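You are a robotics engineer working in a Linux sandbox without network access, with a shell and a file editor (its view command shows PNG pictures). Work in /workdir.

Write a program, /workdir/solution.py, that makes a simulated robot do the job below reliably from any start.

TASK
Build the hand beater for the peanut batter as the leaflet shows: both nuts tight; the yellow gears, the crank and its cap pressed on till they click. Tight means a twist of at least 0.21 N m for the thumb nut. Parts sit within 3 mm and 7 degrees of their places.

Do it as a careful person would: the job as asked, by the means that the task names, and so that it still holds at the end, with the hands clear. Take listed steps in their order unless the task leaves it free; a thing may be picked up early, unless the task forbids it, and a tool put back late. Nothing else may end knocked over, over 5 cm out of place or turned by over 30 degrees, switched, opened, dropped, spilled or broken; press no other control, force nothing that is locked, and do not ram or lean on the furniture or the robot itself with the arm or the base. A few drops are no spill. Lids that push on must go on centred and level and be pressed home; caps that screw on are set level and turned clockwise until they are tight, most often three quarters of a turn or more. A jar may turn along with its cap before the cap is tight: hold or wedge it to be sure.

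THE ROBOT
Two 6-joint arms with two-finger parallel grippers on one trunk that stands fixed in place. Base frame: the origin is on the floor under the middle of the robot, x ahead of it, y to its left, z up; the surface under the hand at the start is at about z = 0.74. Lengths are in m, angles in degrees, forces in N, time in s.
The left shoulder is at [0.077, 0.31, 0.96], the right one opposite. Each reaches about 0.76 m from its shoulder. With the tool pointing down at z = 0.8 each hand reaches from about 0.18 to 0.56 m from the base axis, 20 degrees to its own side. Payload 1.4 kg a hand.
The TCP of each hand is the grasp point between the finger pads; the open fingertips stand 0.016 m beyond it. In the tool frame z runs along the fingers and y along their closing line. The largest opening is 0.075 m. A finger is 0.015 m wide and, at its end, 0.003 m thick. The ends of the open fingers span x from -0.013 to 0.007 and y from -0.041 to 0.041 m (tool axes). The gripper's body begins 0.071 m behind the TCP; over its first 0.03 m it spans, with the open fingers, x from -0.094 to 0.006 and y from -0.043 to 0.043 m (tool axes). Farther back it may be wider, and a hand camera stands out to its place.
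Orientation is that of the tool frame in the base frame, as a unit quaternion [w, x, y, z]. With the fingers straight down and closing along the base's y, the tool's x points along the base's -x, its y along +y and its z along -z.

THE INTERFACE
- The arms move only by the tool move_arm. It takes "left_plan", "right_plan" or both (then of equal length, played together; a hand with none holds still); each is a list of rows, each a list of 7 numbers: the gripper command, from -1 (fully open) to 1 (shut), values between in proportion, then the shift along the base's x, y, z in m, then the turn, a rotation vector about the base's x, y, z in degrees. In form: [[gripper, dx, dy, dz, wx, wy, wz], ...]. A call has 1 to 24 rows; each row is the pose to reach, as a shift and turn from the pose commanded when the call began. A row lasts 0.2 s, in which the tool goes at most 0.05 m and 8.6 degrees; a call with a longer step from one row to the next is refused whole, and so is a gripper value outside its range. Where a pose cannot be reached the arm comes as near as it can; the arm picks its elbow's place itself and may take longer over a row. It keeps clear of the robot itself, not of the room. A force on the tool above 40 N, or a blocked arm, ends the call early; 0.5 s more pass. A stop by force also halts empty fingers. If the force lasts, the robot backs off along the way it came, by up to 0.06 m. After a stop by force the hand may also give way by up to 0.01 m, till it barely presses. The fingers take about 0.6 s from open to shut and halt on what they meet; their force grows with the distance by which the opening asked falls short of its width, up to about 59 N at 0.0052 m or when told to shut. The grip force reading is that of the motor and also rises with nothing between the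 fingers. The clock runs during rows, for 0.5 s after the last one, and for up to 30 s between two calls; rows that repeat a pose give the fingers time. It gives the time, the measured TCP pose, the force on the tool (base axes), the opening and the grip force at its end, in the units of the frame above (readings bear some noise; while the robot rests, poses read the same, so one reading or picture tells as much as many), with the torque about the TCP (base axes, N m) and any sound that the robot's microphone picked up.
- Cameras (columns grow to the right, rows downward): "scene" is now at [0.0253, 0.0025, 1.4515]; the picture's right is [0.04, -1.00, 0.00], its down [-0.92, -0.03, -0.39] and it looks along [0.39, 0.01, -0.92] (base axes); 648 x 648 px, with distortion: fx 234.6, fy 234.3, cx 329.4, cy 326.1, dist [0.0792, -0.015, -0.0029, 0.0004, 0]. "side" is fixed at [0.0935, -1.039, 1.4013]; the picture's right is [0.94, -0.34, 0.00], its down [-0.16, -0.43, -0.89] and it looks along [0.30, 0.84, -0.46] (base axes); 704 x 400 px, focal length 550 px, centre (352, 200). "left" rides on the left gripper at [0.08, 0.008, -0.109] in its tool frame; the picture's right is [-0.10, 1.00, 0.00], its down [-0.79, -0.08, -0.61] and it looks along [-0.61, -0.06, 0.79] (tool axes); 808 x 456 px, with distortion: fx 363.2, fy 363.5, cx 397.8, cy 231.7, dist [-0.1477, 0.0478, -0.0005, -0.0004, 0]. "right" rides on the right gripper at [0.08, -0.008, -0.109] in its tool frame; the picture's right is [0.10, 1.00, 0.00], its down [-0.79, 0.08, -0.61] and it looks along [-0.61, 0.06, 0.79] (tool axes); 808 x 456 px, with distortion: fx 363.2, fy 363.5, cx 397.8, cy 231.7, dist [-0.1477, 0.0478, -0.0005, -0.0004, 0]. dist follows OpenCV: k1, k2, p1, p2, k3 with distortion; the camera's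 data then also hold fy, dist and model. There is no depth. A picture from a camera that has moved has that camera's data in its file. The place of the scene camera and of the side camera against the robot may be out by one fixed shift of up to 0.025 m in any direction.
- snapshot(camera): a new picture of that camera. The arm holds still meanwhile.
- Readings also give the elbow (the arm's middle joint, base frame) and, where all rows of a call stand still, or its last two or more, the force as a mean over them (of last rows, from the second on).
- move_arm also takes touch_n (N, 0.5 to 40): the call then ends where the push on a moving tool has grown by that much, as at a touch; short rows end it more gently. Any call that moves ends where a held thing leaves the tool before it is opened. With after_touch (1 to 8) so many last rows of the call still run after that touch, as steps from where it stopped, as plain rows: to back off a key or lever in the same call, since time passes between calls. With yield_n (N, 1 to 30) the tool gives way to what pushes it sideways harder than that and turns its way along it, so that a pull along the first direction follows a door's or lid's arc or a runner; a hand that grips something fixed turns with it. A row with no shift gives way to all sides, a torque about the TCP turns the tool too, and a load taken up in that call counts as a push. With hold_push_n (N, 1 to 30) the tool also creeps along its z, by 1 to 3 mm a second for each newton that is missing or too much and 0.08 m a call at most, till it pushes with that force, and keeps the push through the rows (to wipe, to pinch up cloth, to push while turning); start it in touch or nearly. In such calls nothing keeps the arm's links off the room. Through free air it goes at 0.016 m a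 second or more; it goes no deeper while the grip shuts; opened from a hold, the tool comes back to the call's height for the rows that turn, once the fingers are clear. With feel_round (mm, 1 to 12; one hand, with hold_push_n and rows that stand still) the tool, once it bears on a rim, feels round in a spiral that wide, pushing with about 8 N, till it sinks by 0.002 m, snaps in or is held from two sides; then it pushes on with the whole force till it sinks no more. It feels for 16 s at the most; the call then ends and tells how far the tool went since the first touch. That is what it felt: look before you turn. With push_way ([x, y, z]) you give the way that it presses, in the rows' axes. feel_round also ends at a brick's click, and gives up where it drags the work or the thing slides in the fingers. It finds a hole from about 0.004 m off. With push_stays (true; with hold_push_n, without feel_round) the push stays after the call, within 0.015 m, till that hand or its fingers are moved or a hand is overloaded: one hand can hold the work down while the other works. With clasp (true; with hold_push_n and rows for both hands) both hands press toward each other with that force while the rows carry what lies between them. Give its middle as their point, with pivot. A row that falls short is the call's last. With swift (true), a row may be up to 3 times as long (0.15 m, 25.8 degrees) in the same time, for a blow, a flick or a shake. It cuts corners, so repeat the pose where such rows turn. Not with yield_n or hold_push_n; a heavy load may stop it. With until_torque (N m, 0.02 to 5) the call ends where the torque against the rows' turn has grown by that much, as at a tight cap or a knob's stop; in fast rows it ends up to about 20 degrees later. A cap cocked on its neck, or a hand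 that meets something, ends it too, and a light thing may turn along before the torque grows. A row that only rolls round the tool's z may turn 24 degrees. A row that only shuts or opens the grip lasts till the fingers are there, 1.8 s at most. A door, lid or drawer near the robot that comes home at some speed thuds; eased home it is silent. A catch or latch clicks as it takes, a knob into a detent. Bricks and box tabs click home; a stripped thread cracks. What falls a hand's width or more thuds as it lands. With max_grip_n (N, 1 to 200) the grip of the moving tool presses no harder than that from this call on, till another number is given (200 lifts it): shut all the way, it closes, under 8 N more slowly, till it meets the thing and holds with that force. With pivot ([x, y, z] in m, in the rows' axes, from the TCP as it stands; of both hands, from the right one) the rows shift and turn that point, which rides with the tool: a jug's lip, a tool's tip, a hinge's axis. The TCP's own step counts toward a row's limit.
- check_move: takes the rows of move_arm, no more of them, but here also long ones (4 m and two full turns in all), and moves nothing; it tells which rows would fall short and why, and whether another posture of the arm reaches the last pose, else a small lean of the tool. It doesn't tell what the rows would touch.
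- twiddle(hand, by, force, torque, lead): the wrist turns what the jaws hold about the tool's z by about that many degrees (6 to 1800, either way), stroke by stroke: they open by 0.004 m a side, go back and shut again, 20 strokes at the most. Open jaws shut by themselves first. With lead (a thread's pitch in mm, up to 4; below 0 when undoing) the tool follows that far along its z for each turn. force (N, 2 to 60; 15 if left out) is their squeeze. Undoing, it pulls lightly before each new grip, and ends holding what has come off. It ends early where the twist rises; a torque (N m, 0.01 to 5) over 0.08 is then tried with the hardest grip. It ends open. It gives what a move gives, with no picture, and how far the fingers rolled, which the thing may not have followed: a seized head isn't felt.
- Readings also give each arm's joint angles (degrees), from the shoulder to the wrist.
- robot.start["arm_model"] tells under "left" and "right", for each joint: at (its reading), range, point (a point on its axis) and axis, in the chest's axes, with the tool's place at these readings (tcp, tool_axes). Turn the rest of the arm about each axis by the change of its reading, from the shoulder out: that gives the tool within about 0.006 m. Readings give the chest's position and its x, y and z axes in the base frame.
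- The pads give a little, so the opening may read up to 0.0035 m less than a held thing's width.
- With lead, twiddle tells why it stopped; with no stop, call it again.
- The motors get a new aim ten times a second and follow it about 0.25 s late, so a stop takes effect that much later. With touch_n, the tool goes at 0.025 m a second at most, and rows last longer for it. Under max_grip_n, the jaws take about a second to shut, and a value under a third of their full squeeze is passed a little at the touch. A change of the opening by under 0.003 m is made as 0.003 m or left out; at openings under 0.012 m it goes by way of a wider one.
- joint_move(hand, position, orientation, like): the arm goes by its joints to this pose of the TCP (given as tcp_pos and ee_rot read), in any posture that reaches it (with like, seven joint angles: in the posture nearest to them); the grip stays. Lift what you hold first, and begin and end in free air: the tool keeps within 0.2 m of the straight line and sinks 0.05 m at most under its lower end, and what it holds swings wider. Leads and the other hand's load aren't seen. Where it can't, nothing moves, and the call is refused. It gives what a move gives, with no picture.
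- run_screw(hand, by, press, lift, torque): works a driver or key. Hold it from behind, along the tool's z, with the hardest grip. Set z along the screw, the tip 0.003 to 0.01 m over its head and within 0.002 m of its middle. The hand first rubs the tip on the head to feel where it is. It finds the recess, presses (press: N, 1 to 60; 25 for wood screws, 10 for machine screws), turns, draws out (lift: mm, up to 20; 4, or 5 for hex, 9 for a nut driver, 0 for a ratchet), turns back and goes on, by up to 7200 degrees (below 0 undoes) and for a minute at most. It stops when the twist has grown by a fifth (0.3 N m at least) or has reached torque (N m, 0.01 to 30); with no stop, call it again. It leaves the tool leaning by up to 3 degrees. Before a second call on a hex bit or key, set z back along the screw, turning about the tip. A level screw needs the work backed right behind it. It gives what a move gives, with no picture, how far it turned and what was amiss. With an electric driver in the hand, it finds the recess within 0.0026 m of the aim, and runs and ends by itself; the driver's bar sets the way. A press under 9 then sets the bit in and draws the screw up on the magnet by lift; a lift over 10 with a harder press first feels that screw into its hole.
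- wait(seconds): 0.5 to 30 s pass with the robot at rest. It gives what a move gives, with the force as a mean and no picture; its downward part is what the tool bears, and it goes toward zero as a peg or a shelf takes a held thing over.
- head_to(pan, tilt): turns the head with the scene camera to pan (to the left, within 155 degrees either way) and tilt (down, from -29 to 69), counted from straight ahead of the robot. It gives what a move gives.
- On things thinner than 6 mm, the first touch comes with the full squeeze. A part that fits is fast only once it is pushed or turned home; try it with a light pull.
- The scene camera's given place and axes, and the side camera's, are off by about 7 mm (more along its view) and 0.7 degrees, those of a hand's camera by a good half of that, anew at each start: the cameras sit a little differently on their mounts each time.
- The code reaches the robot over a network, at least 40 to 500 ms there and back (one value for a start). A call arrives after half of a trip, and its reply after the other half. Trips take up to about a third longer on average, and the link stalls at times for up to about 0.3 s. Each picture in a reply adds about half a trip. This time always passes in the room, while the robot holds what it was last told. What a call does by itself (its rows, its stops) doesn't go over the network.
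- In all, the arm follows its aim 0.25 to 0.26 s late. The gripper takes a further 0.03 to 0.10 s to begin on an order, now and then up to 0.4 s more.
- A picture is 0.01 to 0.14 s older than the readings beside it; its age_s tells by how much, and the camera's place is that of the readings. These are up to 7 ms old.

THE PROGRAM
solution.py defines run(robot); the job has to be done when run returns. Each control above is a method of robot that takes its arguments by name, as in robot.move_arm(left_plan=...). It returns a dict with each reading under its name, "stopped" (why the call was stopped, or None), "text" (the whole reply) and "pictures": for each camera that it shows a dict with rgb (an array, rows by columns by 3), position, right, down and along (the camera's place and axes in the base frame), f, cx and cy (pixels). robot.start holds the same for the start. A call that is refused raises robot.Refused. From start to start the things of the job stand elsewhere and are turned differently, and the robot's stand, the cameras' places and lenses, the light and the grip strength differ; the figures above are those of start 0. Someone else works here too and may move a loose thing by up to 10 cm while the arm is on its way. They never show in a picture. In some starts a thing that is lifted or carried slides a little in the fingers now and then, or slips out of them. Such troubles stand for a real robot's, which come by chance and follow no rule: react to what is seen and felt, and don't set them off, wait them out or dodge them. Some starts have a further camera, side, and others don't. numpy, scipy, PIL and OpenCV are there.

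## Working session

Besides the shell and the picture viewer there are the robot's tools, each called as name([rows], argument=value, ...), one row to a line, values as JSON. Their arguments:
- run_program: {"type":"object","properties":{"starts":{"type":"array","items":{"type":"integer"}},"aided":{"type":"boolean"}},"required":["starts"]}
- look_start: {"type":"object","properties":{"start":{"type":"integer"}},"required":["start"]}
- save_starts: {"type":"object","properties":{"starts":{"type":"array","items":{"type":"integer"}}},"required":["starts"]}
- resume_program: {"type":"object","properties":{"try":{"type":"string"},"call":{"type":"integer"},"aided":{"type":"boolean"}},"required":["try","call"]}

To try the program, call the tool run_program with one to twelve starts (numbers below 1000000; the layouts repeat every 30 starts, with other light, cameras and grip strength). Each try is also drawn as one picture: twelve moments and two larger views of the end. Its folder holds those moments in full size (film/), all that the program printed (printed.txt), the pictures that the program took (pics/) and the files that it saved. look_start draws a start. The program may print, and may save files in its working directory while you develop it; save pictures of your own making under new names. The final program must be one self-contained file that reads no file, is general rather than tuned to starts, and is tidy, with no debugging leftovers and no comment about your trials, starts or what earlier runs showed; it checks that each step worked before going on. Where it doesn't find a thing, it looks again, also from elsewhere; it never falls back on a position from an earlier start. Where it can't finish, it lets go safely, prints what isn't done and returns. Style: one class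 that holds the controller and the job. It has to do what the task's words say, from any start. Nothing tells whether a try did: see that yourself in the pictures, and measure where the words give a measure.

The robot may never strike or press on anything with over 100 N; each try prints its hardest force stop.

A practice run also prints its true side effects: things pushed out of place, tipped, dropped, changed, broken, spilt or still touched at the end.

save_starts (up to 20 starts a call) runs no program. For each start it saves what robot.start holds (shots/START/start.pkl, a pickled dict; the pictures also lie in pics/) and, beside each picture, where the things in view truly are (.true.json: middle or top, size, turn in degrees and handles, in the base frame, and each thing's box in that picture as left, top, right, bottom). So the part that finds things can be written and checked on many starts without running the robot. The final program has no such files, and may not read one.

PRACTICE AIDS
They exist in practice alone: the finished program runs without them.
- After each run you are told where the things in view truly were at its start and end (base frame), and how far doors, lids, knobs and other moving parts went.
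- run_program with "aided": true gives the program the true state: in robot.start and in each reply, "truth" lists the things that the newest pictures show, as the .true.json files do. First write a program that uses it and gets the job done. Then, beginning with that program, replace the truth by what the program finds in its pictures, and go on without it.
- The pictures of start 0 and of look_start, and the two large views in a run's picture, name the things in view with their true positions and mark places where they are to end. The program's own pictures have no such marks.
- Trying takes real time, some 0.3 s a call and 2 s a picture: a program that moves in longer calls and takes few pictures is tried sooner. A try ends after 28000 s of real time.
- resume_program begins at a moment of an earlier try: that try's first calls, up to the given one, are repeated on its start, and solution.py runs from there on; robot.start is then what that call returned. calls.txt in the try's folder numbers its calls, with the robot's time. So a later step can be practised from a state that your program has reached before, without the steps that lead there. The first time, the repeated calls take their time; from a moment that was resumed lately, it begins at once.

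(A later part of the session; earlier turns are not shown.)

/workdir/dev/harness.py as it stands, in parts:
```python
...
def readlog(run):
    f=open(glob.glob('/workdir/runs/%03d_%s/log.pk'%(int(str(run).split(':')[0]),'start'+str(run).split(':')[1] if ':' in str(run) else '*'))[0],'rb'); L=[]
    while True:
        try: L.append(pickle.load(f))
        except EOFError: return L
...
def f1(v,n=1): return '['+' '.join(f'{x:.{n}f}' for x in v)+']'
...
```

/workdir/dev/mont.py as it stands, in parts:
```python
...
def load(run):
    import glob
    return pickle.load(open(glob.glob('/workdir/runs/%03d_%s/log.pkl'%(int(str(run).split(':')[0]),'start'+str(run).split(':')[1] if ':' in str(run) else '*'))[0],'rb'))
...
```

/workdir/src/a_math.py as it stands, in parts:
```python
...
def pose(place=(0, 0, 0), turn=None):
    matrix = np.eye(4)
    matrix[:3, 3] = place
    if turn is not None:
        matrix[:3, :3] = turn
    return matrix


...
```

View /workdir/runs/013_start0/film.png

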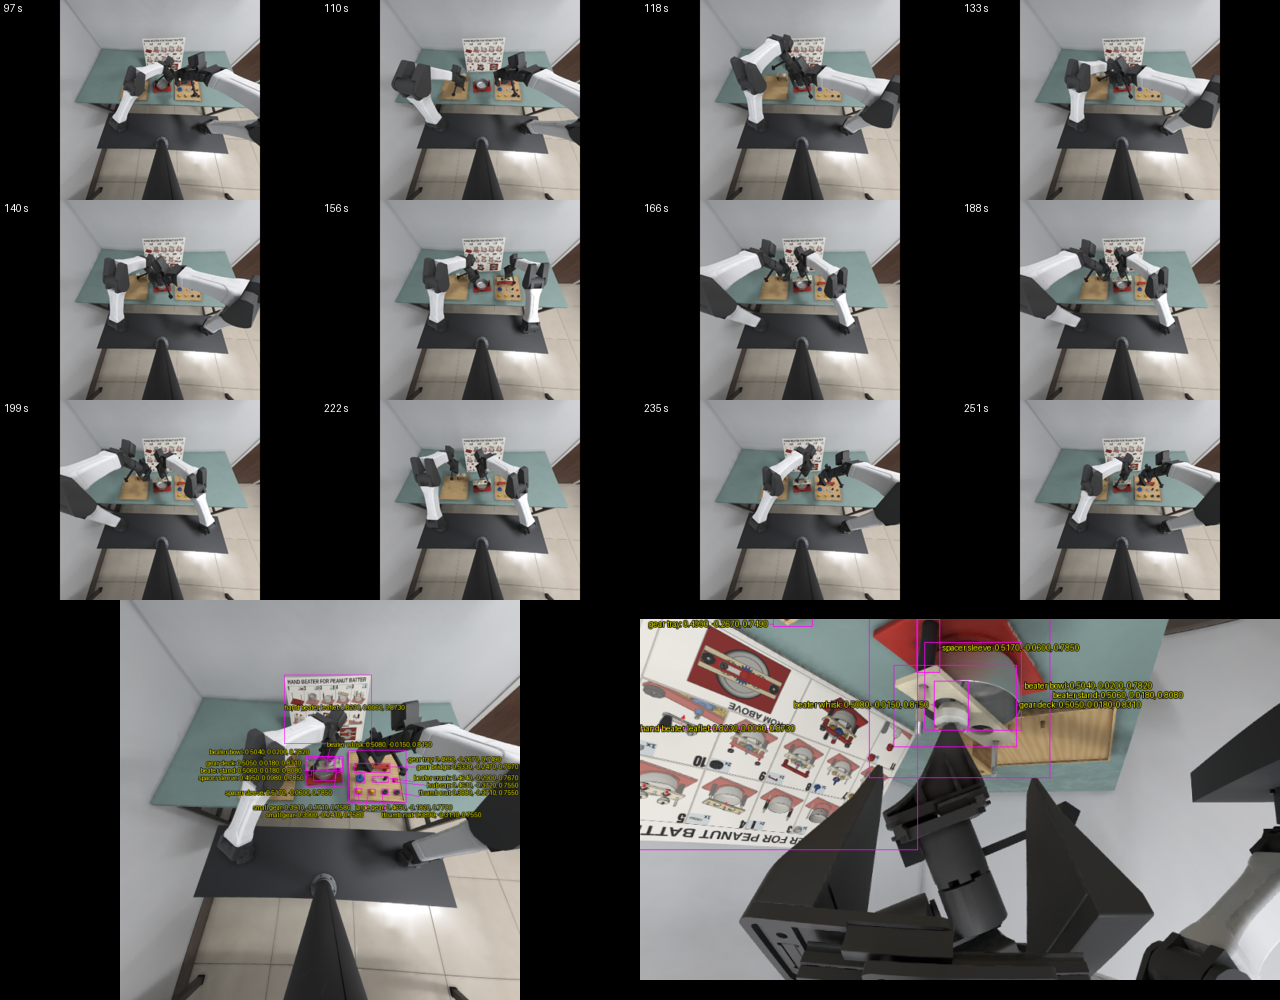

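```bash
cd /workdir; sed -n '/#108/,$p' runs/013_start0/out.txt | grep -v fit | sed 's/  */ /g' | cut -c1-150; python3 - <<'E'
import cv2,numpy as np
a=cv2.imread('/workdir/runs/013_start0/o/173.jpg'); b=cv2.imread('/workdir/runs/013_start0/o/167.jpg'); c=cv2.imread('/workdir/runs/013_start0/o/166.jpg')
cv2.imwrite('/workdir/v/m.png',np.hstack([a[400:912,550:1050],b[400:912,550:1050],c[300:812,550:1050]]))
E
```

```text
 #108 l 8r d[-67.3 39.2 145.6 -18.0 -6.0 16.8] z1006.8 F[2 -1 1] T[0.05 0.02 0.00] o75.0/0 lag[0.5 0.2 -1.4 0.5 0.4 -0.2] 
 #109 r 15r d[-97.2 267.1 123.0 0.7 -1.3 8.6] z925.2 F[-5 -3 -4] T[0.02 -0.03 0.02] o7.0/59 lag[-4.9 -3.3 -5.4 -0.6 1.3 0.4] 
 >111 off deck [-1.4 -3.7 75.7 -0.6 0.5 0.3] true-est [-1.0 -0.1 -0.1] yaw -82.0/-82 tilt 1 z [153 181] 
 #112 r 3r d[0.5 2.2 -7.4 0.5 -0.4 -0.3] z912.2 F[-9 -6 -4] T[0.06 -0.07 0.06] o7.0/58 lag[-5.4 -4.6 -11.0 -1.3 1.8 0.3] 
 #113 r 1r d[0.2 1.8 2.6 0.4 -0.3 0.0] z918.2 F[-2 -2 -3] T[-0.03 0.00 0.06] o7.0/59 lag[-3.6 -4.0 -7.6 -1.0 1.4 -0.0] 
 #114 r 1r d[-0.7 0.3 -0.4 0.1 0.1 0.2] z913.8 F[7 5 -0] T[-0.04 0.06 0.02] o7.0/59 lag[-4.6 -5.0 -11.6 -1.2 1.5 -0.1] 
 #115 r 1r d[0.1 0.7 1.8 0.2 -0.0 0.1] z917.8 F[-2 -2 -2] T[0.00 -0.02 0.03] o7.0/59 lag[-3.5 -4.8 -9.4 -1.2 1.3 -0.3] 
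 #116 r 1r d[-0.5 0.2 -0.2 0.1 0.1 0.2] z919.7 F[8 5 0] T[-0.07 0.08 0.08] o7.0/58 lag[-3.4 -3.6 -7.3 -1.0 1.3 -0.0] 
 >118 off deck [1.6 0.5 68.9 0.6 -0.2 0.2] true-est [-2.1 -1.0 -2.3] yaw -82.0/-82 tilt 0 z [144 171] 
 #119 r 2r d[-0.7 -0.9 -4.5 -0.4 0.1 -0.4] z912.9 F[3 2 1] T[-0.08 0.06 0.05] o7.0/59 lag[-3.6 -4.0 -9.6 -0.9 1.5 -0.1] 
== CK over deck 0 call 120 clock 173.6 pics 20
 #121 r 9r d[-5.3 -2.4 -20.1 -1.2 1.6 0.1] z907.0 F[7 6 4] T[-0.30 0.09 -0.06] o7.0/59 lag[0.9 -1.1 4.6 -0.1 -0.3 -0.2] 
 >121 entry deck [-0.3 -0.3 55.9 -0.2 0.0 -0.1] 
 #122 r 6r d[4.7 2.9 26.7 1.1 -1.7 -0.0] z920.3 F[2 1 -2] T[0.04 0.05 0.00] o7.0/59 lag[-3.0 -2.1 -8.8 -1.0 1.2 0.0] 
 #125 r 3r d[0.9 -0.1 -7.3 0.3 0.1 0.4] z912.8 F[3 2 1] T[-0.07 0.04 -0.02] o7.0/59 lag[-3.4 -2.3 -9.0 -1.2 1.4 0.0] 
 #126 r 1r d[0.5 -1.7 -0.0 0.1 -0.0 -0.2] z910.6 F[2 2 -1] T[0.00 0.04 0.00] o7.0/59 lag[-3.9 -2.0 -11.2 -1.5 1.7 0.2] 
 #127 r 1r d[0.6 -1.2 1.1 0.2 -0.1 -0.2] z909.7 F[0 1 -2] T[0.00 -0.03 -0.02] o7.0/59 lag[-4.3 -2.1 -13.2 -1.5 1.7 0.3] 
 #128 r 1r d[0.3 -0.3 1.5 0.1 -0.1 -0.1] z912.4 F[13 11 2] T[-0.10 0.07 -0.10] o7.0/59 lag[-5.1 -1.1 -12.0 -1.1 1.5 0.1] 
 #129 r 1r d[0.4 -0.3 0.2 -0.1 0.0 0.1] z915.3 F[-11 -8 -4] T[0.00 0.00 -0.05] o7.0/59 lag[-5.3 -1.8 -9.2 -1.1 1.5 0.0] 
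 #130 r 9r d[-4.2 -3.3 -21.0 -1.2 1.8 0.1] z908.0 F[3 3 3] T[-0.23 0.04 -0.02] o7.0/59 lag[-1.5 0.1 4.5 0.3 -0.3 0.1] 
 >130 entry deck [-1.4 -1.1 57.4 0.3 -0.1 0.1] 
 #131 r 6r d[4.8 2.9 26.7 1.1 -1.7 -0.0] z918.5 F[-10 -9 -6] T[0.09 -0.11 0.00] o7.0/59 lag[-4.9 -1.7 -11.7 -1.0 1.5 0.1] 
 #134 r 3r d[-0.0 0.2 -7.2 0.1 0.0 0.1] z913.3 F[-1 -0 -0] T[-0.06 0.06 -0.02] o7.0/59 lag[-4.3 -2.8 -9.7 -1.1 1.6 -0.1] 
 #135 r 1r d[-0.3 0.4 -0.4 -0.0 -0.0 0.1] z914.9 F[13 10 1] T[-0.08 0.11 0.04] o7.0/59 lag[-4.4 -0.6 -7.7 -0.8 1.3 -0.1] 
 #136 r 1r d[-1.4 1.0 -1.2 -0.2 0.1 0.3] z912.8 F[3 2 -0] T[0.00 0.05 0.02] o7.0/60 lag[-2.4 -2.4 -8.6 -0.8 1.2 -0.1] 
 #137 r 1r d[-0.3 -0.5 -0.2 -0.1 0.1 -0.1] z911.8 F[12 9 1] T[-0.09 0.10 0.06] o7.0/59 lag[-4.1 -1.2 -9.4 -0.8 1.5 0.1] 
 #138 r 9r d[-5.2 -2.4 -19.4 -1.1 1.6 0.1] z897.5 F[3 1 -1] T[0.06 -0.04 0.05] o7.0/59 lag[0.7 0.8 -4.4 -0.1 0.1 0.0] 
 >138 entry deck [-0.6 -1.1 47.0 -0.4 0.4 0.1] 
 #139 r 11r d[-0.6 0.2 -53.0 0.0 0.0 0.0] z849.1 F[-4 -3 -1] T[0.07 0.02 0.10] o7.0/59 lag[1.0 1.1 0.3 -0.0 -0.5 0.1] 
 >139 down deck [-1.0 -1.4 -1.4 -0.3 -0.2 0.2] 
 >141 seen deck [-0.5 -0.8 -0.1 0.1 -0.5 0.1] true-est [-0.6 -0.5 -0.4] yaw -82.0/-82 tilt 0 z [78 104] 
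 #142 r 3r d[5.1 1.7 9.8 1.0 -1.9 -0.1] z850.0 F[-6 -5 -3] T[0.03 -0.09 -0.04] o7.0/59 lag[-2.7 -1.9 -8.7 -0.8 1.2 0.1] 
 #143 r 2r d[0.0 0.0 0.0 0.0 0.0 0.0] z853.9 F[3 2 0] T[0.01 0.02 -0.03] o18.0/0 lag[-2.0 -0.7 -4.8 -0.3 0.6 0.1] 
 #144 r 5r d[1.5 0.3 44.3 0.6 -0.8 0.1] z898.6 F[8 6 1] T[0.04 0.00 0.02] o18.0/0 lag[0.2 1.8 -4.4 -0.1 0.2 0.0] 
 >146 free deck [-0.5 -0.8 -0.2 0.0 -0.5 0.0] true-est [-0.4 -0.5 -0.3] yaw -82.0/-82 tilt 0 z [78 104] 
 stand true-est [0.0 -0.3 -1.0] yaw -82.0/-82 tilt 0 z [0 137] 
== CK done deck call 147 clock 210.7 pics 28
 plan whisk left 2.0 [ 25. -0. -30.]
 #148 l 11r d[167.5 149.6 -106.2 4.4 15.8 60.3] z907.6 F[-5 -0 2] T[0.03 0.16 -0.01] o30.0/0 lag[-1.3 -0.7 5.6 -0.0 -0.6 -0.2] 
 #150 l 4r d[0.8 1.4 -37.9 0.4 0.1 0.3] z869.8 F[7 -0 1] T[-0.01 0.16 -0.05] o30.0/0 lag[-0.0 -1.0 5.7 -0.1 -0.3 -0.3] 
 #152 l 4r d[-0.2 0.3 -13.9 0.0 0.1 0.0] z857.0 F[1 -1 1] T[-0.01 0.07 -0.01] o30.0/0 lag[0.5 -1.0 6.8 -0.2 -0.4 -0.3] 
 #153 l 1r d[-0.5 -0.2 -1.4 0.1 0.1 0.0] z855.0 F[-0 -0 1] T[-0.01 0.06 -0.02] o30.0/0 lag[0.8 -1.0 6.2 -0.3 -0.5 -0.4] 
 #155 l 2r d[0.0 0.0 0.0 0.0 0.0 0.0] z855.1 F[-2 0 1] T[-0.08 -0.03 0.00] o7.0/59 lag[0.9 -1.3 6.3 -0.2 -0.5 -0.1] 
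 #156 l 10r d[0.1 -0.4 82.7 -0.1 -0.1 0.2] z927.4 F[-0 0 -1] T[0.00 -0.07 -0.03] o7.0/59 lag[-1.3 -1.0 -4.1 -0.2 0.4 -0.1] 
 >157 held whisk [-0.4 0.6 -0.2 -0.1 -0.1 0.3] true-est [-1.1 -1.1 -0.7] yaw -89.0/-89 tilt 1 z [83 170] 
 watch 60 0.33
 #158 r 9r d[-79.5 -173.6 54.3 8.7 -11.8 35.9] z955.7 F[2 0 -0] T[-0.02 -0.04 -0.03] o75.0/0 lag[0.9 1.3 -1.6 0.1 -0.3 -0.2] 
 #159 l 14r d[-90.6 -312.1 12.8 -0.6 0.1 -30.4] z946.4 F[3 -2 3] T[0.04 0.10 -0.05] o6.5/58 lag[-1.1 -2.4 2.0 -0.0 -0.0 0.0] 
 >161 off whisk [-1.6 1.9 78.9 1.1 -0.1 0.2] true-est [-0.7 -0.1 -0.3] yaw -120.0/-119 tilt 1 z [101 188] 
 #162 l 2r d[0.6 -0.4 -6.1 -1.0 -0.0 -0.3] z932.2 F[14 -11 4] T[0.09 0.08 -0.04] o6.5/59 lag[-3.0 -1.2 -6.1 0.8 0.4 0.1] 
 #163 l 2r d[2.0 1.1 3.7 -0.5 -0.2 0.0] z935.6 F[-10 6 -4] T[0.03 -0.16 0.08] o6.5/59 lag[-2.4 -0.5 -6.4 0.7 0.6 0.3] 
 #164 l 1r d[0.6 0.1 2.0 -0.2 -0.2 -0.1] z937.2 F[2 -2 -0] T[0.02 -0.03 0.02] o6.5/59 lag[-3.2 -1.3 -6.8 0.6 0.7 0.0] 
 #165 l 1r d[0.5 0.1 1.2 -0.0 -0.2 0.1] z938.9 F[3 -3 1] T[-0.01 0.00 0.03] o6.5/59 lag[-3.0 -1.5 -6.3 0.6 0.6 -0.0] 
 >167 off whisk [-0.7 0.7 70.4 0.3 0.1 -0.0] true-est [-0.8 -0.6 0.1] yaw -120.0/-119 tilt 0 z [93 179] 
 #168 l 1r d[-0.3 -0.1 -2.8 -0.2 -0.2 -0.1] z937.6 F[13 -11 2] T[0.14 0.05 0.04] o6.5/60 lag[-2.5 -1.5 -4.8 0.4 0.4 0.1] 
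== CK over whisk 0 call 169 clock 241.8 pics 36
 #170 l 10r d[-5.3 4.5 -22.8 1.5 2.0 -0.0] z918.5 F[6 -4 1] T[0.01 0.04 0.00] o6.5/59 lag[1.0 -3.2 -1.1 -0.5 -0.7 0.2] 
 >170 entry whisk [-3.0 2.9 50.5 0.4 0.7 0.2] 
 #171 l 12r d[-0.9 0.3 -58.1 -0.0 -0.0 -0.0] z875.6 F[9 -7 4] T[0.16 0.23 0.02] o6.5/59 lag[-0.9 -3.1 14.1 -0.4 -0.8 0.1] 
 >171 down whisk [-4.5 5.4 7.9 0.6 0.6 0.3] 
 >173 seen whisk [-4.4 5.1 9.4 0.3 0.5 0.2] true-est [-0.7 0.1 0.1] yaw -120.0/-119 tilt 0 z [32 118] 
== CK stuck call 174 clock 250.7 pics 38
```

View /workdir/v/m.png

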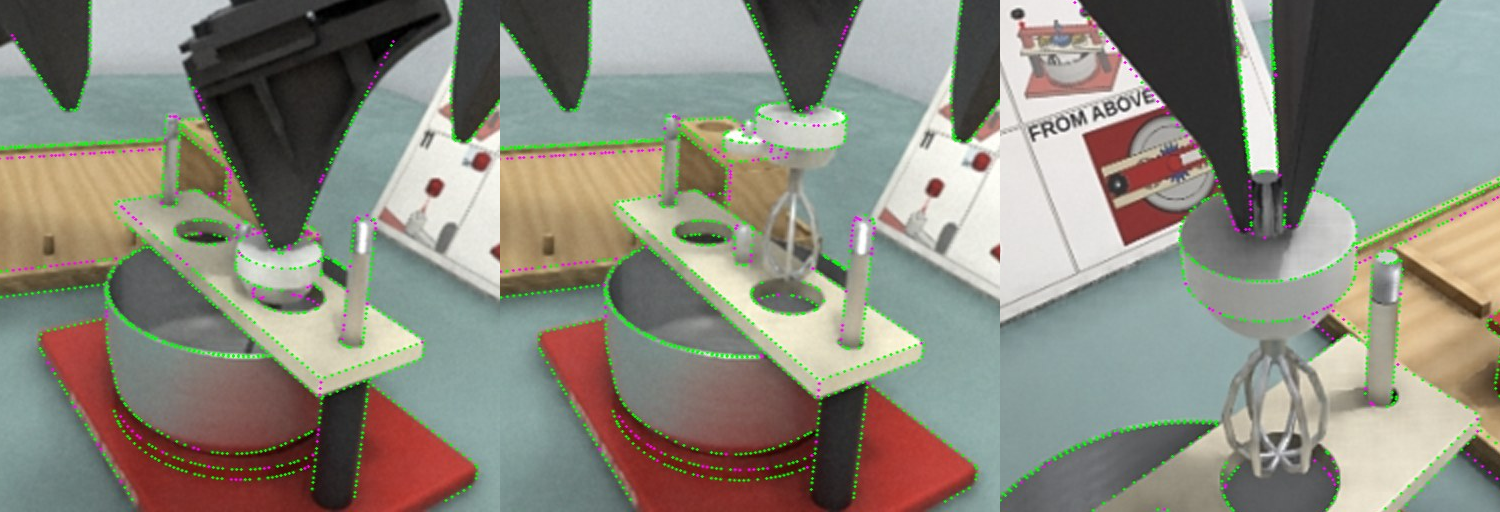

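```bash
cd /workdir; cat > dev/drift.py <<'E'
from harness import *
L=readlog(sys.argv[1]); off=int(sys.argv[2])
last={}
for i,(n,kw,r) in enumerate(L):
    for h in('left','right'):
        P=None
        if h+'_tcp_pos' in r: P=np.array(r[h+'_tcp_pos'])
        elif h in r['pictures']:
            p=r['pictures'][h]; u,_,vt=np.linalg.svd(np.array([p['right'],p['down'],p['along']]).T); P=(pose(p['position'],u@vt)@inv(MOUNTS[h]))[:3,3]
        if P is None: continue
        if h in last and h+'_plan' not in kw and norm(P-last[h])>.4e-3: print(i+off,n,h,f1((P-last[h])*1e3),r.get(h+'_ft_force'),r.get(h+'_mean force'))
        last[h]=P
E
python3 dev/drift.py 13 70; sed -n '108,142p' runs/013_start0/calls.txt | tr '\n' ';'
```

```text
72 snapshot left [-0.5 0.1 -0.4] None None
76 snapshot left [-0.5 0.5 -0.4] None None
79 snapshot left [-0.5 0.0 -0.4] None None
80 move_arm left [0.6 -0.0 0.4] [-0.7, -1.1, -1.3] None
82 snapshot left [-1.0 -0.9 -0.1] None None
83 snapshot right [-0.8 -0.2 0.6] None None
84 move_arm right [0.8 0.3 -0.5] [-1.1, -2.9, -1.3] None
85 snapshot left [-0.5 0.5 -0.1] None None
86 snapshot right [-0.8 -0.2 0.6] None None
87 move_arm right [0.8 0.3 -0.5] [-1.8, -1.1, -1.1] None
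91 snapshot left [-0.5 0.0 -0.6] None None
92 snapshot right [-0.8 -0.1 0.8] None None
93 move_arm right [0.8 0.2 -0.8] [-0.1, -1.2, -0.1] None
96 snapshot left [-0.5 0.4 -0.5] None None
97 snapshot right [-0.8 -0.0 0.8] None None
98 wait left [0.5 -0.4 0.2] [-0.2, -1.2, -0.8] [0.54, -0.42, -0.95]
98 wait right [0.8 0.1 -0.8] [-1.0, -2.0, -0.6] [-0.72, -1.63, -0.54]
100 snapshot right [-0.5 -0.2 0.9] None None
102 snapshot right [-0.5 0.1 0.8] None None
104 snapshot right [-0.5 -0.2 0.7] None None
107 snapshot right [-0.8 -0.2 0.9] None None
108 move_arm right [1.0 0.4 0.8] [0.6, -0.2, -2.1] None
110 snapshot right [-0.2 -0.2 0.9] None None
111 snapshot left [-1.0 0.6 -0.5] None None
112 move_arm left [0.9 -0.7 0.5] [1.7, -1.3, 1.3] None
117 snapshot right [0.6 -1.2 0.2] None None
118 snapshot left [-1.0 0.7 -0.4] None None
119 move_arm left [1.0 -0.7 0.4] [0.3, -0.8, 0.7] None
123 snapshot right [-0.3 -0.7 0.5] None None
124 snapshot left [-0.9 0.7 -0.5] None None
125 move_arm left [0.9 -0.6 0.5] [0.8, -0.3, 0.8] None
132 snapshot right [-0.1 -0.4 1.0] None None
133 snapshot left [-0.9 0.6 -0.5] None None
134 move_arm left [0.9 -0.6 0.5] [1.6, 0.0, 0.3] None
140 snapshot right [0.3 -1.0 0.5] None None
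141 snapshot left [-0.9 0.6 -0.4] None None
142 move_arm left [1.0 -0.6 0.4] [0.9, -0.7, 0.7] None
145 snapshot right [-0.2 -0.8 -0.0] None None
146 snapshot left [-0.9 0.7 -0.4] None None
147 wait left [0.6 -0.7 0.4] [0.8, 0.3, 0.0] [1.14, -0.4, 0.39]
147 wait right [0.5 0.1 -0.6] [2.0, 1.3, -0.7] [2.4, 1.62, -0.18]
149 snapshot left [-0.5 0.3 0.3] None None
151 snapshot left [-1.1 1.0 -1.4] None None
154 snapshot left [-0.4 0.5 -0.3] None None
157 snapshot left [-0.3 0.3 -0.2] None None
158 move_arm left [0.4 -0.3 0.2] [-1.0, 0.3, -2.1] None
160 snapshot left [-0.9 0.3 -0.1] None None
161 snapshot right [-0.7 -0.2 0.4] None None
162 move_arm right [0.6 0.2 -0.4] [2.0, -0.1, 0.5] None
166 snapshot left [-0.7 0.4 -0.1] None None
167 snapshot right [-0.6 -0.2 0.5] None None
168 move_arm right [0.6 0.2 -0.5] [1.8, 1.4, 0.0] None
169 wait left [-0.4 1.1 -1.3] [-0.4, -0.2, -0.9] [-1.84, 1.03, -1.57]
172 snapshot left [0.3 0.9 -0.5] None None
173 snapshot right [-0.6 -0.1 0.5] None None
174 wait left [0.9 -0.3 0.1] [2.4, -1.6, 4.8] [2.24, -1.62, 4.05]
174 wait right [0.6 0.1 -0.5] [2.3, 0.7, -0.1] [1.25, 0.84, -0.03]
108 158.9 s move_arm;109 162.7 s move_arm;110 163.0 s snapshot;111 163.8 s snapshot;112 165.6 s move_arm;113 166.6 s move_arm;114 167.7 s move_arm;115 168.7 s move_arm;116 169.8 s move_arm;117 170.1 s snapshot;118 170.7 s snapshot;119 172.2 s move_arm;120 173.6 s wait;121 176.3 s move_arm;122 178.4 s move_arm;123 178.7 s snapshot;124 179.4 s snapshot;125 181.1 s move_arm;126 182.1 s move_arm;127 183.1 s move_arm;128 184.1 s move_arm;129 185.2 s move_arm;130 187.8 s move_arm;131 190.2 s move_arm;132 190.5 s snapshot;133 191.2 s snapshot;134 193.0 s move_arm;135 194.1 s move_arm;136 195.2 s move_arm;137 196.2 s move_arm;138 198.8 s move_arm;139 201.9 s move_arm;140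 202.2 s snapshot;141 203.0 s snapshot;142 204.7 s move_arm;
```

```bash
cd /workdir; cat > dev/drift2.py <<'E'
from harness import *
L=readlog(sys.argv[1]); off=int(sys.argv[2])
def rd(r,h): return pose(r[h+'_tcp_pos'],Rotation.from_quat(np.roll(r[h+'_ee_rot'],-1)).as_matrix())
for h in('left','right'):
  for i,(n,kw,r) in enumerate(L):
        if h+'_tcp_pos' in r: last=r
        if h in r['pictures']:
            p=r['pictures'][h]; u,_,vt=np.linalg.svd(np.array([p['right'],p['down'],p['along']]).T); T=pose(p['position'],u@vt)
            print(i+off,h,f1(gap(inv(rd(last,h))@T,MOUNTS[h])/U,2),p.get('age_s'),f1(last[h+'_joint angles'],0), 'moved' if h+'_plan' in L[i-1][1] else '')
print({k:v for k,v in p.items() if k!='rgb'})
E
python3 dev/drift2.py 13 70
```

```text
72 left [0.56 -0.02 0.01 -0.05 0.02 0.06] 0.04 [14 14 0 117 18 90 -2] moved
74 left [0.28 0.12 -0.05 -0.07 -0.02 0.11] 0.03 [14 18 0 121 10 90 -2] moved
76 left [0.68 0.69 0.02 0.09 0.02 0.13] 0.027 [14 20 0 122 7 90 -2] moved
79 left [0.53 0.02 0.06 -0.01 0.01 0.09] 0.022 [13 18 0 120 13 90 -3] moved
82 left [-0.57 -0.61 0.34 0.11 -0.01 0.29] 0.034 [23 33 0 66 58 72 -50] moved
85 left [0.56 -0.27 -0.20 0.03 -0.02 0.03] 0.045 [23 33 0 67 58 72 -51] moved
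91 left [0.47 -0.52 0.48 0.02 -0.06 0.01] 0.041 [23 40 0 88 32 71 -53] moved
96 left [0.54 -0.48 0.16 0.00 0.04 -0.02] 0.04 [23 38 0 83 39 70 -54] moved
111 left [1.13 -0.31 -0.25 0.10 -0.07 0.09] 0.04 [18 2 0 104 34 63 -36] 
118 left [1.02 -0.37 -0.47 0.00 -0.02 0.12] 0.022 [18 2 0 104 34 63 -36] 
124 left [1.09 -0.38 -0.40 -0.00 -0.03 0.10] 0.018 [18 2 0 104 34 63 -36] 
133 left [1.02 -0.43 -0.34 -0.01 -0.04 0.08] 0.035 [18 2 0 104 34 63 -36] 
141 left [1.02 -0.43 -0.34 -0.02 -0.05 0.07] 0.028 [18 2 0 104 34 63 -36] 
146 left [1.12 -0.47 -0.44 -0.02 -0.06 0.07] 0.036 [18 2 0 104 34 63 -36] 
149 left [0.26 0.37 -0.54 -0.02 0.02 0.10] 0.021 [3 41 0 68 39 92 1] moved
151 left [1.41 1.03 0.40 0.03 0.14 0.03] 0.032 [3 43 0 73 32 92 1] moved
154 left [0.47 0.48 0.02 -0.06 0.01 0.08] 0.036 [3 44 0 75 30 92 1] moved
157 left [0.32 0.52 0.01 0.01 0.02 0.13] 0.034 [3 42 0 61 46 92 2] moved
160 left [0.91 0.15 -0.32 0.07 -0.06 0.13] 0.033 [38 50 0 44 55 94 6] moved
166 left [0.78 0.14 -0.24 0.04 -0.04 0.05] 0.018 [37 48 0 49 51 93 6] moved
172 left [0.44 0.88 0.26 0.01 0.01 -0.03] 0.034 [37 47 0 64 37 93 6] moved
83 right [0.25 0.37 -0.95 0.01 -0.04 0.09] 0.03 [51 12 0 95 32 105 14] 
86 right [0.25 0.37 -0.95 0.00 -0.05 0.09] 0.035 [51 12 0 95 32 105 14] 
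92 right [0.14 0.45 -0.99 -0.02 -0.07 0.09] 0.048 [51 12 0 95 32 105 14] 
97 right [0.14 0.45 -0.99 -0.02 -0.08 0.08] 0.033 [52 12 0 95 32 105 14] 
100 right [0.08 0.03 -1.00 0.01 -0.01 0.05] 0.039 [5 54 0 58 41 87 -11] moved
102 right [0.35 0.18 -0.79 -0.06 -0.13 0.07] 0.029 [5 56 0 64 34 87 -11] moved
104 right [0.26 -0.06 -0.83 -0.07 -0.05 0.10] 0.033 [5 58 0 65 32 87 -11] moved
107 right [0.55 0.32 -1.06 0.05 -0.06 0.10] 0.044 [5 57 0 63 36 87 -11] moved
110 right [-0.11 0.25 -0.92 0.06 0.01 0.16] 0.02 [37 54 0 40 62 96 9] moved
117 right [0.21 -1.00 0.07 0.00 -0.15 0.26] 0.025 [37 53 0 42 59 96 10] moved
123 right [0.32 -0.35 -0.68 -0.05 0.01 0.17] 0.031 [37 54 0 41 60 97 10] moved
132 right [-0.11 -0.04 -0.99 0.05 -0.03 0.17] 0.017 [37 53 0 42 59 96 10] moved
140 right [0.18 -0.70 -0.31 0.03 -0.12 0.24] 0.034 [37 53 0 58 43 96 9] moved
145 right [0.46 -0.38 -0.25 0.01 0.02 0.19] 0.036 [37 51 0 52 49 96 9] moved
161 right [0.04 0.82 -0.70 0.12 -0.00 0.07] 0.016 [14 5 0 111 29 61 -40] 
167 right [-0.06 0.72 -0.74 0.12 0.01 0.09] 0.025 [14 5 0 111 29 61 -40] 
173 right [-0.12 0.77 -0.68 0.10 0.03 0.10] 0.021 [14 5 0 111 29 61 -40] 
{'position': array([ 0.37, -0.27,  0.98]), 'right': array([-0.9 ,  0.42, -0.12]), 'down': array([-0.04,  0.19,  0.98]), 'along': array([ 0.43,  0.89, -0.15]), 'f': 363.2, 'cx': 397.8, 'cy': 231.7, 'fy': 363.5, 'dist': array([-0.15,  0.05, -0.  , -0.  ,  0.  ]), 'model': 'radial', 'age_s': 0.021}
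```

```bash
cd /workdir; python3 dev/drift2.py 11 0 | head -60 | cut -c1-90; cat > /tmp/a.py <<'E'
import sys; sys.path.insert(0,'/workdir/dev')
from harness import *
def rd(r,h): return pose(r[h+'_tcp_pos'],Rotation.from_quat(np.roll(r[h+'_ee_rot'],-1)).as_matrix())
for s in range(8):
    r=pickle.load(open(f'/workdir/shots/{s}/start.pkl','rb')); o=[]
    for h in('left','right'):
        p=r['pictures'][h]; u,_,vt=np.linalg.svd(np.array([p['right'],p['down'],p['along']]).T); T=pose(p['position'],u@vt)
        o.append(f1(gap(inv(rd(r,h))@T,MOUNTS[h])/U,2))
    print(s,*o)
E
python3 /tmp/a.py
```

```text
0 left [0.30 0.41 0.45 -0.06 -0.04 0.04] 0.033 [-32 4 0 100 76 91 -32] 
4 left [0.17 0.03 -0.19 -0.03 0.06 0.07] 0.042 [1 4 0 103 57 82 -28] 
7 left [1.35 0.46 -0.60 -0.09 0.13 0.09] 0.05 [9 8 0 127 14 94 6] moved
9 left [0.55 0.31 -0.06 -0.01 0.10 0.05] 0.044 [9 11 0 131 7 94 7] moved
11 left [0.51 0.23 0.11 -0.01 0.05 0.10] 0.021 [9 14 0 133 3 94 7] moved
14 left [0.60 0.34 -0.01 0.05 -0.02 0.04] 0.026 [9 10 0 130 10 95 7] moved
17 left [0.70 -0.31 0.02 0.04 0.00 0.13] 0.038 [42 43 0 80 27 94 -6] moved
21 left [0.74 1.10 -0.07 -0.04 0.00 0.02] 0.046 [42 44 0 78 28 94 -5] moved
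29 left [0.54 0.18 -0.20 0.06 0.04 0.08] 0.025 [42 44 0 80 26 94 -5] 
33 left [0.92 -0.35 0.24 0.04 -0.10 0.02] 0.033 [43 44 0 81 24 95 -4] moved
37 left [0.88 0.29 -0.27 -0.01 -0.07 -0.04] 0.034 [43 42 0 76 31 96 -4] moved
41 left [0.36 -0.09 -0.28 0.00 0.00 0.04] 0.026 [12 20 0 115 4 88 -4] moved
43 left [0.52 -0.38 -0.35 0.02 -0.08 0.07] 0.024 [11 24 0 117 -3 88 -4] moved
46 left [0.37 0.14 -0.52 0.06 0.03 0.03] 0.041 [11 26 0 119 -6 88 -4] moved
49 left [0.72 -0.66 0.49 0.11 -0.05 0.23] 0.036 [11 23 0 117 -0 88 -4] moved
52 left [1.32 -1.71 0.81 0.16 0.32 0.09] 0.047 [38 46 0 49 45 78 -20] moved
56 left [0.60 -0.47 0.08 0.01 0.01 0.07] 0.025 [38 47 0 50 44 78 -20] moved
60 left [0.78 -0.12 -0.30 0.04 -0.03 0.11] 0.05 [38 47 0 51 44 78 -20] 
64 left [0.28 -0.07 -0.08 0.03 -0.01 0.11] 0.022 [38 52 0 72 18 78 -20] moved
68 left [1.06 -0.05 0.12 0.03 0.05 0.06] 0.044 [38 50 0 66 25 77 -20] moved
72 left [0.74 0.46 -0.28 -0.07 0.04 0.00] 0.036 [14 15 0 117 16 90 -2] moved
74 left [0.49 0.58 -0.34 0.02 -0.08 0.15] 0.03 [14 19 0 121 9 90 -2] moved
76 left [0.33 0.27 -0.27 0.10 0.04 0.11] 0.048 [13 21 0 122 6 90 -2] moved
79 left [0.66 -0.04 0.36 0.02 -0.03 0.01] 0.032 [13 18 0 120 11 90 -2] moved
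82 left [0.47 -0.62 -0.19 -0.01 0.03 0.09] 0.031 [22 36 0 61 66 68 -64] moved
89 left [0.51 -0.63 -0.11 0.02 0.04 0.07] 0.049 [22 36 0 61 66 68 -64] moved
97 left [0.67 -0.64 0.01 0.00 -0.09 0.11] 0.041 [22 36 0 61 66 68 -64] 
101 left [0.33 -0.66 -0.23 -0.01 0.09 0.04] 0.043 [22 36 0 61 66 68 -64] moved
110 left [0.38 -0.67 -0.14 -0.00 0.09 0.03] 0.045 [22 36 0 61 66 68 -64] moved
119 left [0.25 -0.47 -0.16 -0.00 0.09 0.02] 0.024 [22 36 0 61 66 68 -64] moved
128 left [0.20 -0.46 -0.25 0.01 0.10 0.01] 0.037 [22 36 0 60 66 68 -64] moved
135 left [0.20 -0.46 -0.25 0.02 0.10 0.00] 0.032 [22 36 0 60 66 68 -64] moved
0 right [0.40 -0.22 -0.67 -0.08 -0.03 0.11] 0.043 [30 15 0 92 73 90 30] 
5 right [0.59 -1.05 -0.76 -0.03 0.02 0.20] 0.028 [16 7 0 100 55 86 -14] 
18 right [0.07 0.06 -0.68 0.02 0.07 0.04] 0.021 [27 -8 0 136 11 79 -16] 
22 right [0.24 -0.01 -0.38 -0.05 -0.05 0.06] 0.029 [27 -8 0 136 11 79 -16] 
30 right [0.10 0.12 -0.53 -0.08 -0.02 0.05] 0.048 [27 -8 0 136 11 79 -16] 
34 right [0.18 0.29 -0.56 0.02 -0.05 0.04] 0.026 [27 -8 0 136 11 78 -16] 
38 right [0.21 0.29 -0.73 0.01 -0.04 0.03] 0.031 [27 -8 0 136 11 78 -16] 
53 right [0.27 0.16 -0.59 0.04 -0.05 0.15] 0.031 [28 -8 0 116 28 89 -4] 
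57 right [0.27 0.16 -0.59 0.03 -0.06 0.15] 0.032 [28 -8 0 116 28 89 -4] 
61 right [0.30 0.12 -0.76 0.03 -0.06 0.15] 0.04 [28 -8 0 116 28 89 -4] 
65 right [0.31 0.07 -0.62 0.02 -0.08 0.13] 0.022 [28 -8 0 116 28 89 -4] 
69 right [0.42 0.35 -0.60 0.02 -0.08 0.13] 0.047 [28 -8 0 116 28 89 -4] 
83 right [-0.34 0.12 -1.14 0.08 0.07 0.02] 0.021 [62 23 0 76 51 123 41] 
90 right [-0.40 0.00 -1.08 0.10 0.08 0.02] 0.046 [62 23 0 76 51 123 41] 
98 right [-0.09 0.22 -0.96 0.07 -0.03 0.17] 0.021 [62 23 0 76 51 123 41] 
102 right [-0.23 0.20 -0.97 0.09 -0.02 0.17] 0.049 [62 23 0 76 51 123 41] 
111 right [-0.18 -0.03 -0.90 0.07 -0.01 0.07] 0.038 [62 23 0 76 51 123 41] 
120 right [-0.15 0.17 -0.80 0.07 0.01 0.08] 0.038 [62 23 0 76 51 123 41] 
129 right [-0.16 -0.10 -0.76 -0.06 0.01 0.01] 0.017 [62 23 0 76 51 123 41] 
136 right [-0.21 -0.20 -0.84 -0.04 0.02 0.02] 0.025 [62 23 0 76 51 123 41] 
{'position': array([0.21, 0.04, 1.03]), 'right': array([-0.26,  0.96, -0.09]), 'down': arr
0 [0.30 0.41 0.45 -0.06 -0.04 0.04] [0.40 -0.22 -0.67 -0.08 -0.03 0.11]
1 [0.08 0.03 -0.13 -0.06 0.05 -0.06] [0.16 0.52 -0.25 -0.09 -0.01 -0.01]
2 [0.37 -0.06 -0.03 0.00 -0.02 -0.08] [0.19 -0.54 -0.55 -0.06 -0.04 -0.08]
3 [-0.04 0.23 -0.19 0.10 -0.08 -0.03] [0.06 0.12 -0.74 0.07 -0.10 0.05]
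4 [-0.02 -0.64 0.41 -0.01 -0.12 0.02] [0.11 -0.03 -0.44 0.10 -0.06 -0.05]
5 [-0.51 0.08 0.02 0.03 -0.01 0.12] [-0.16 0.17 -0.55 -0.06 -0.03 -0.00]
6 [-0.24 -0.13 0.04 0.07 -0.06 -0.01] [-0.64 0.22 -0.54 0.14 0.07 -0.03]
7 [-0.27 0.13 -0.28 -0.15 0.02 0.01] [-0.21 0.40 -0.79 -0.09 -0.01 -0.04]
```

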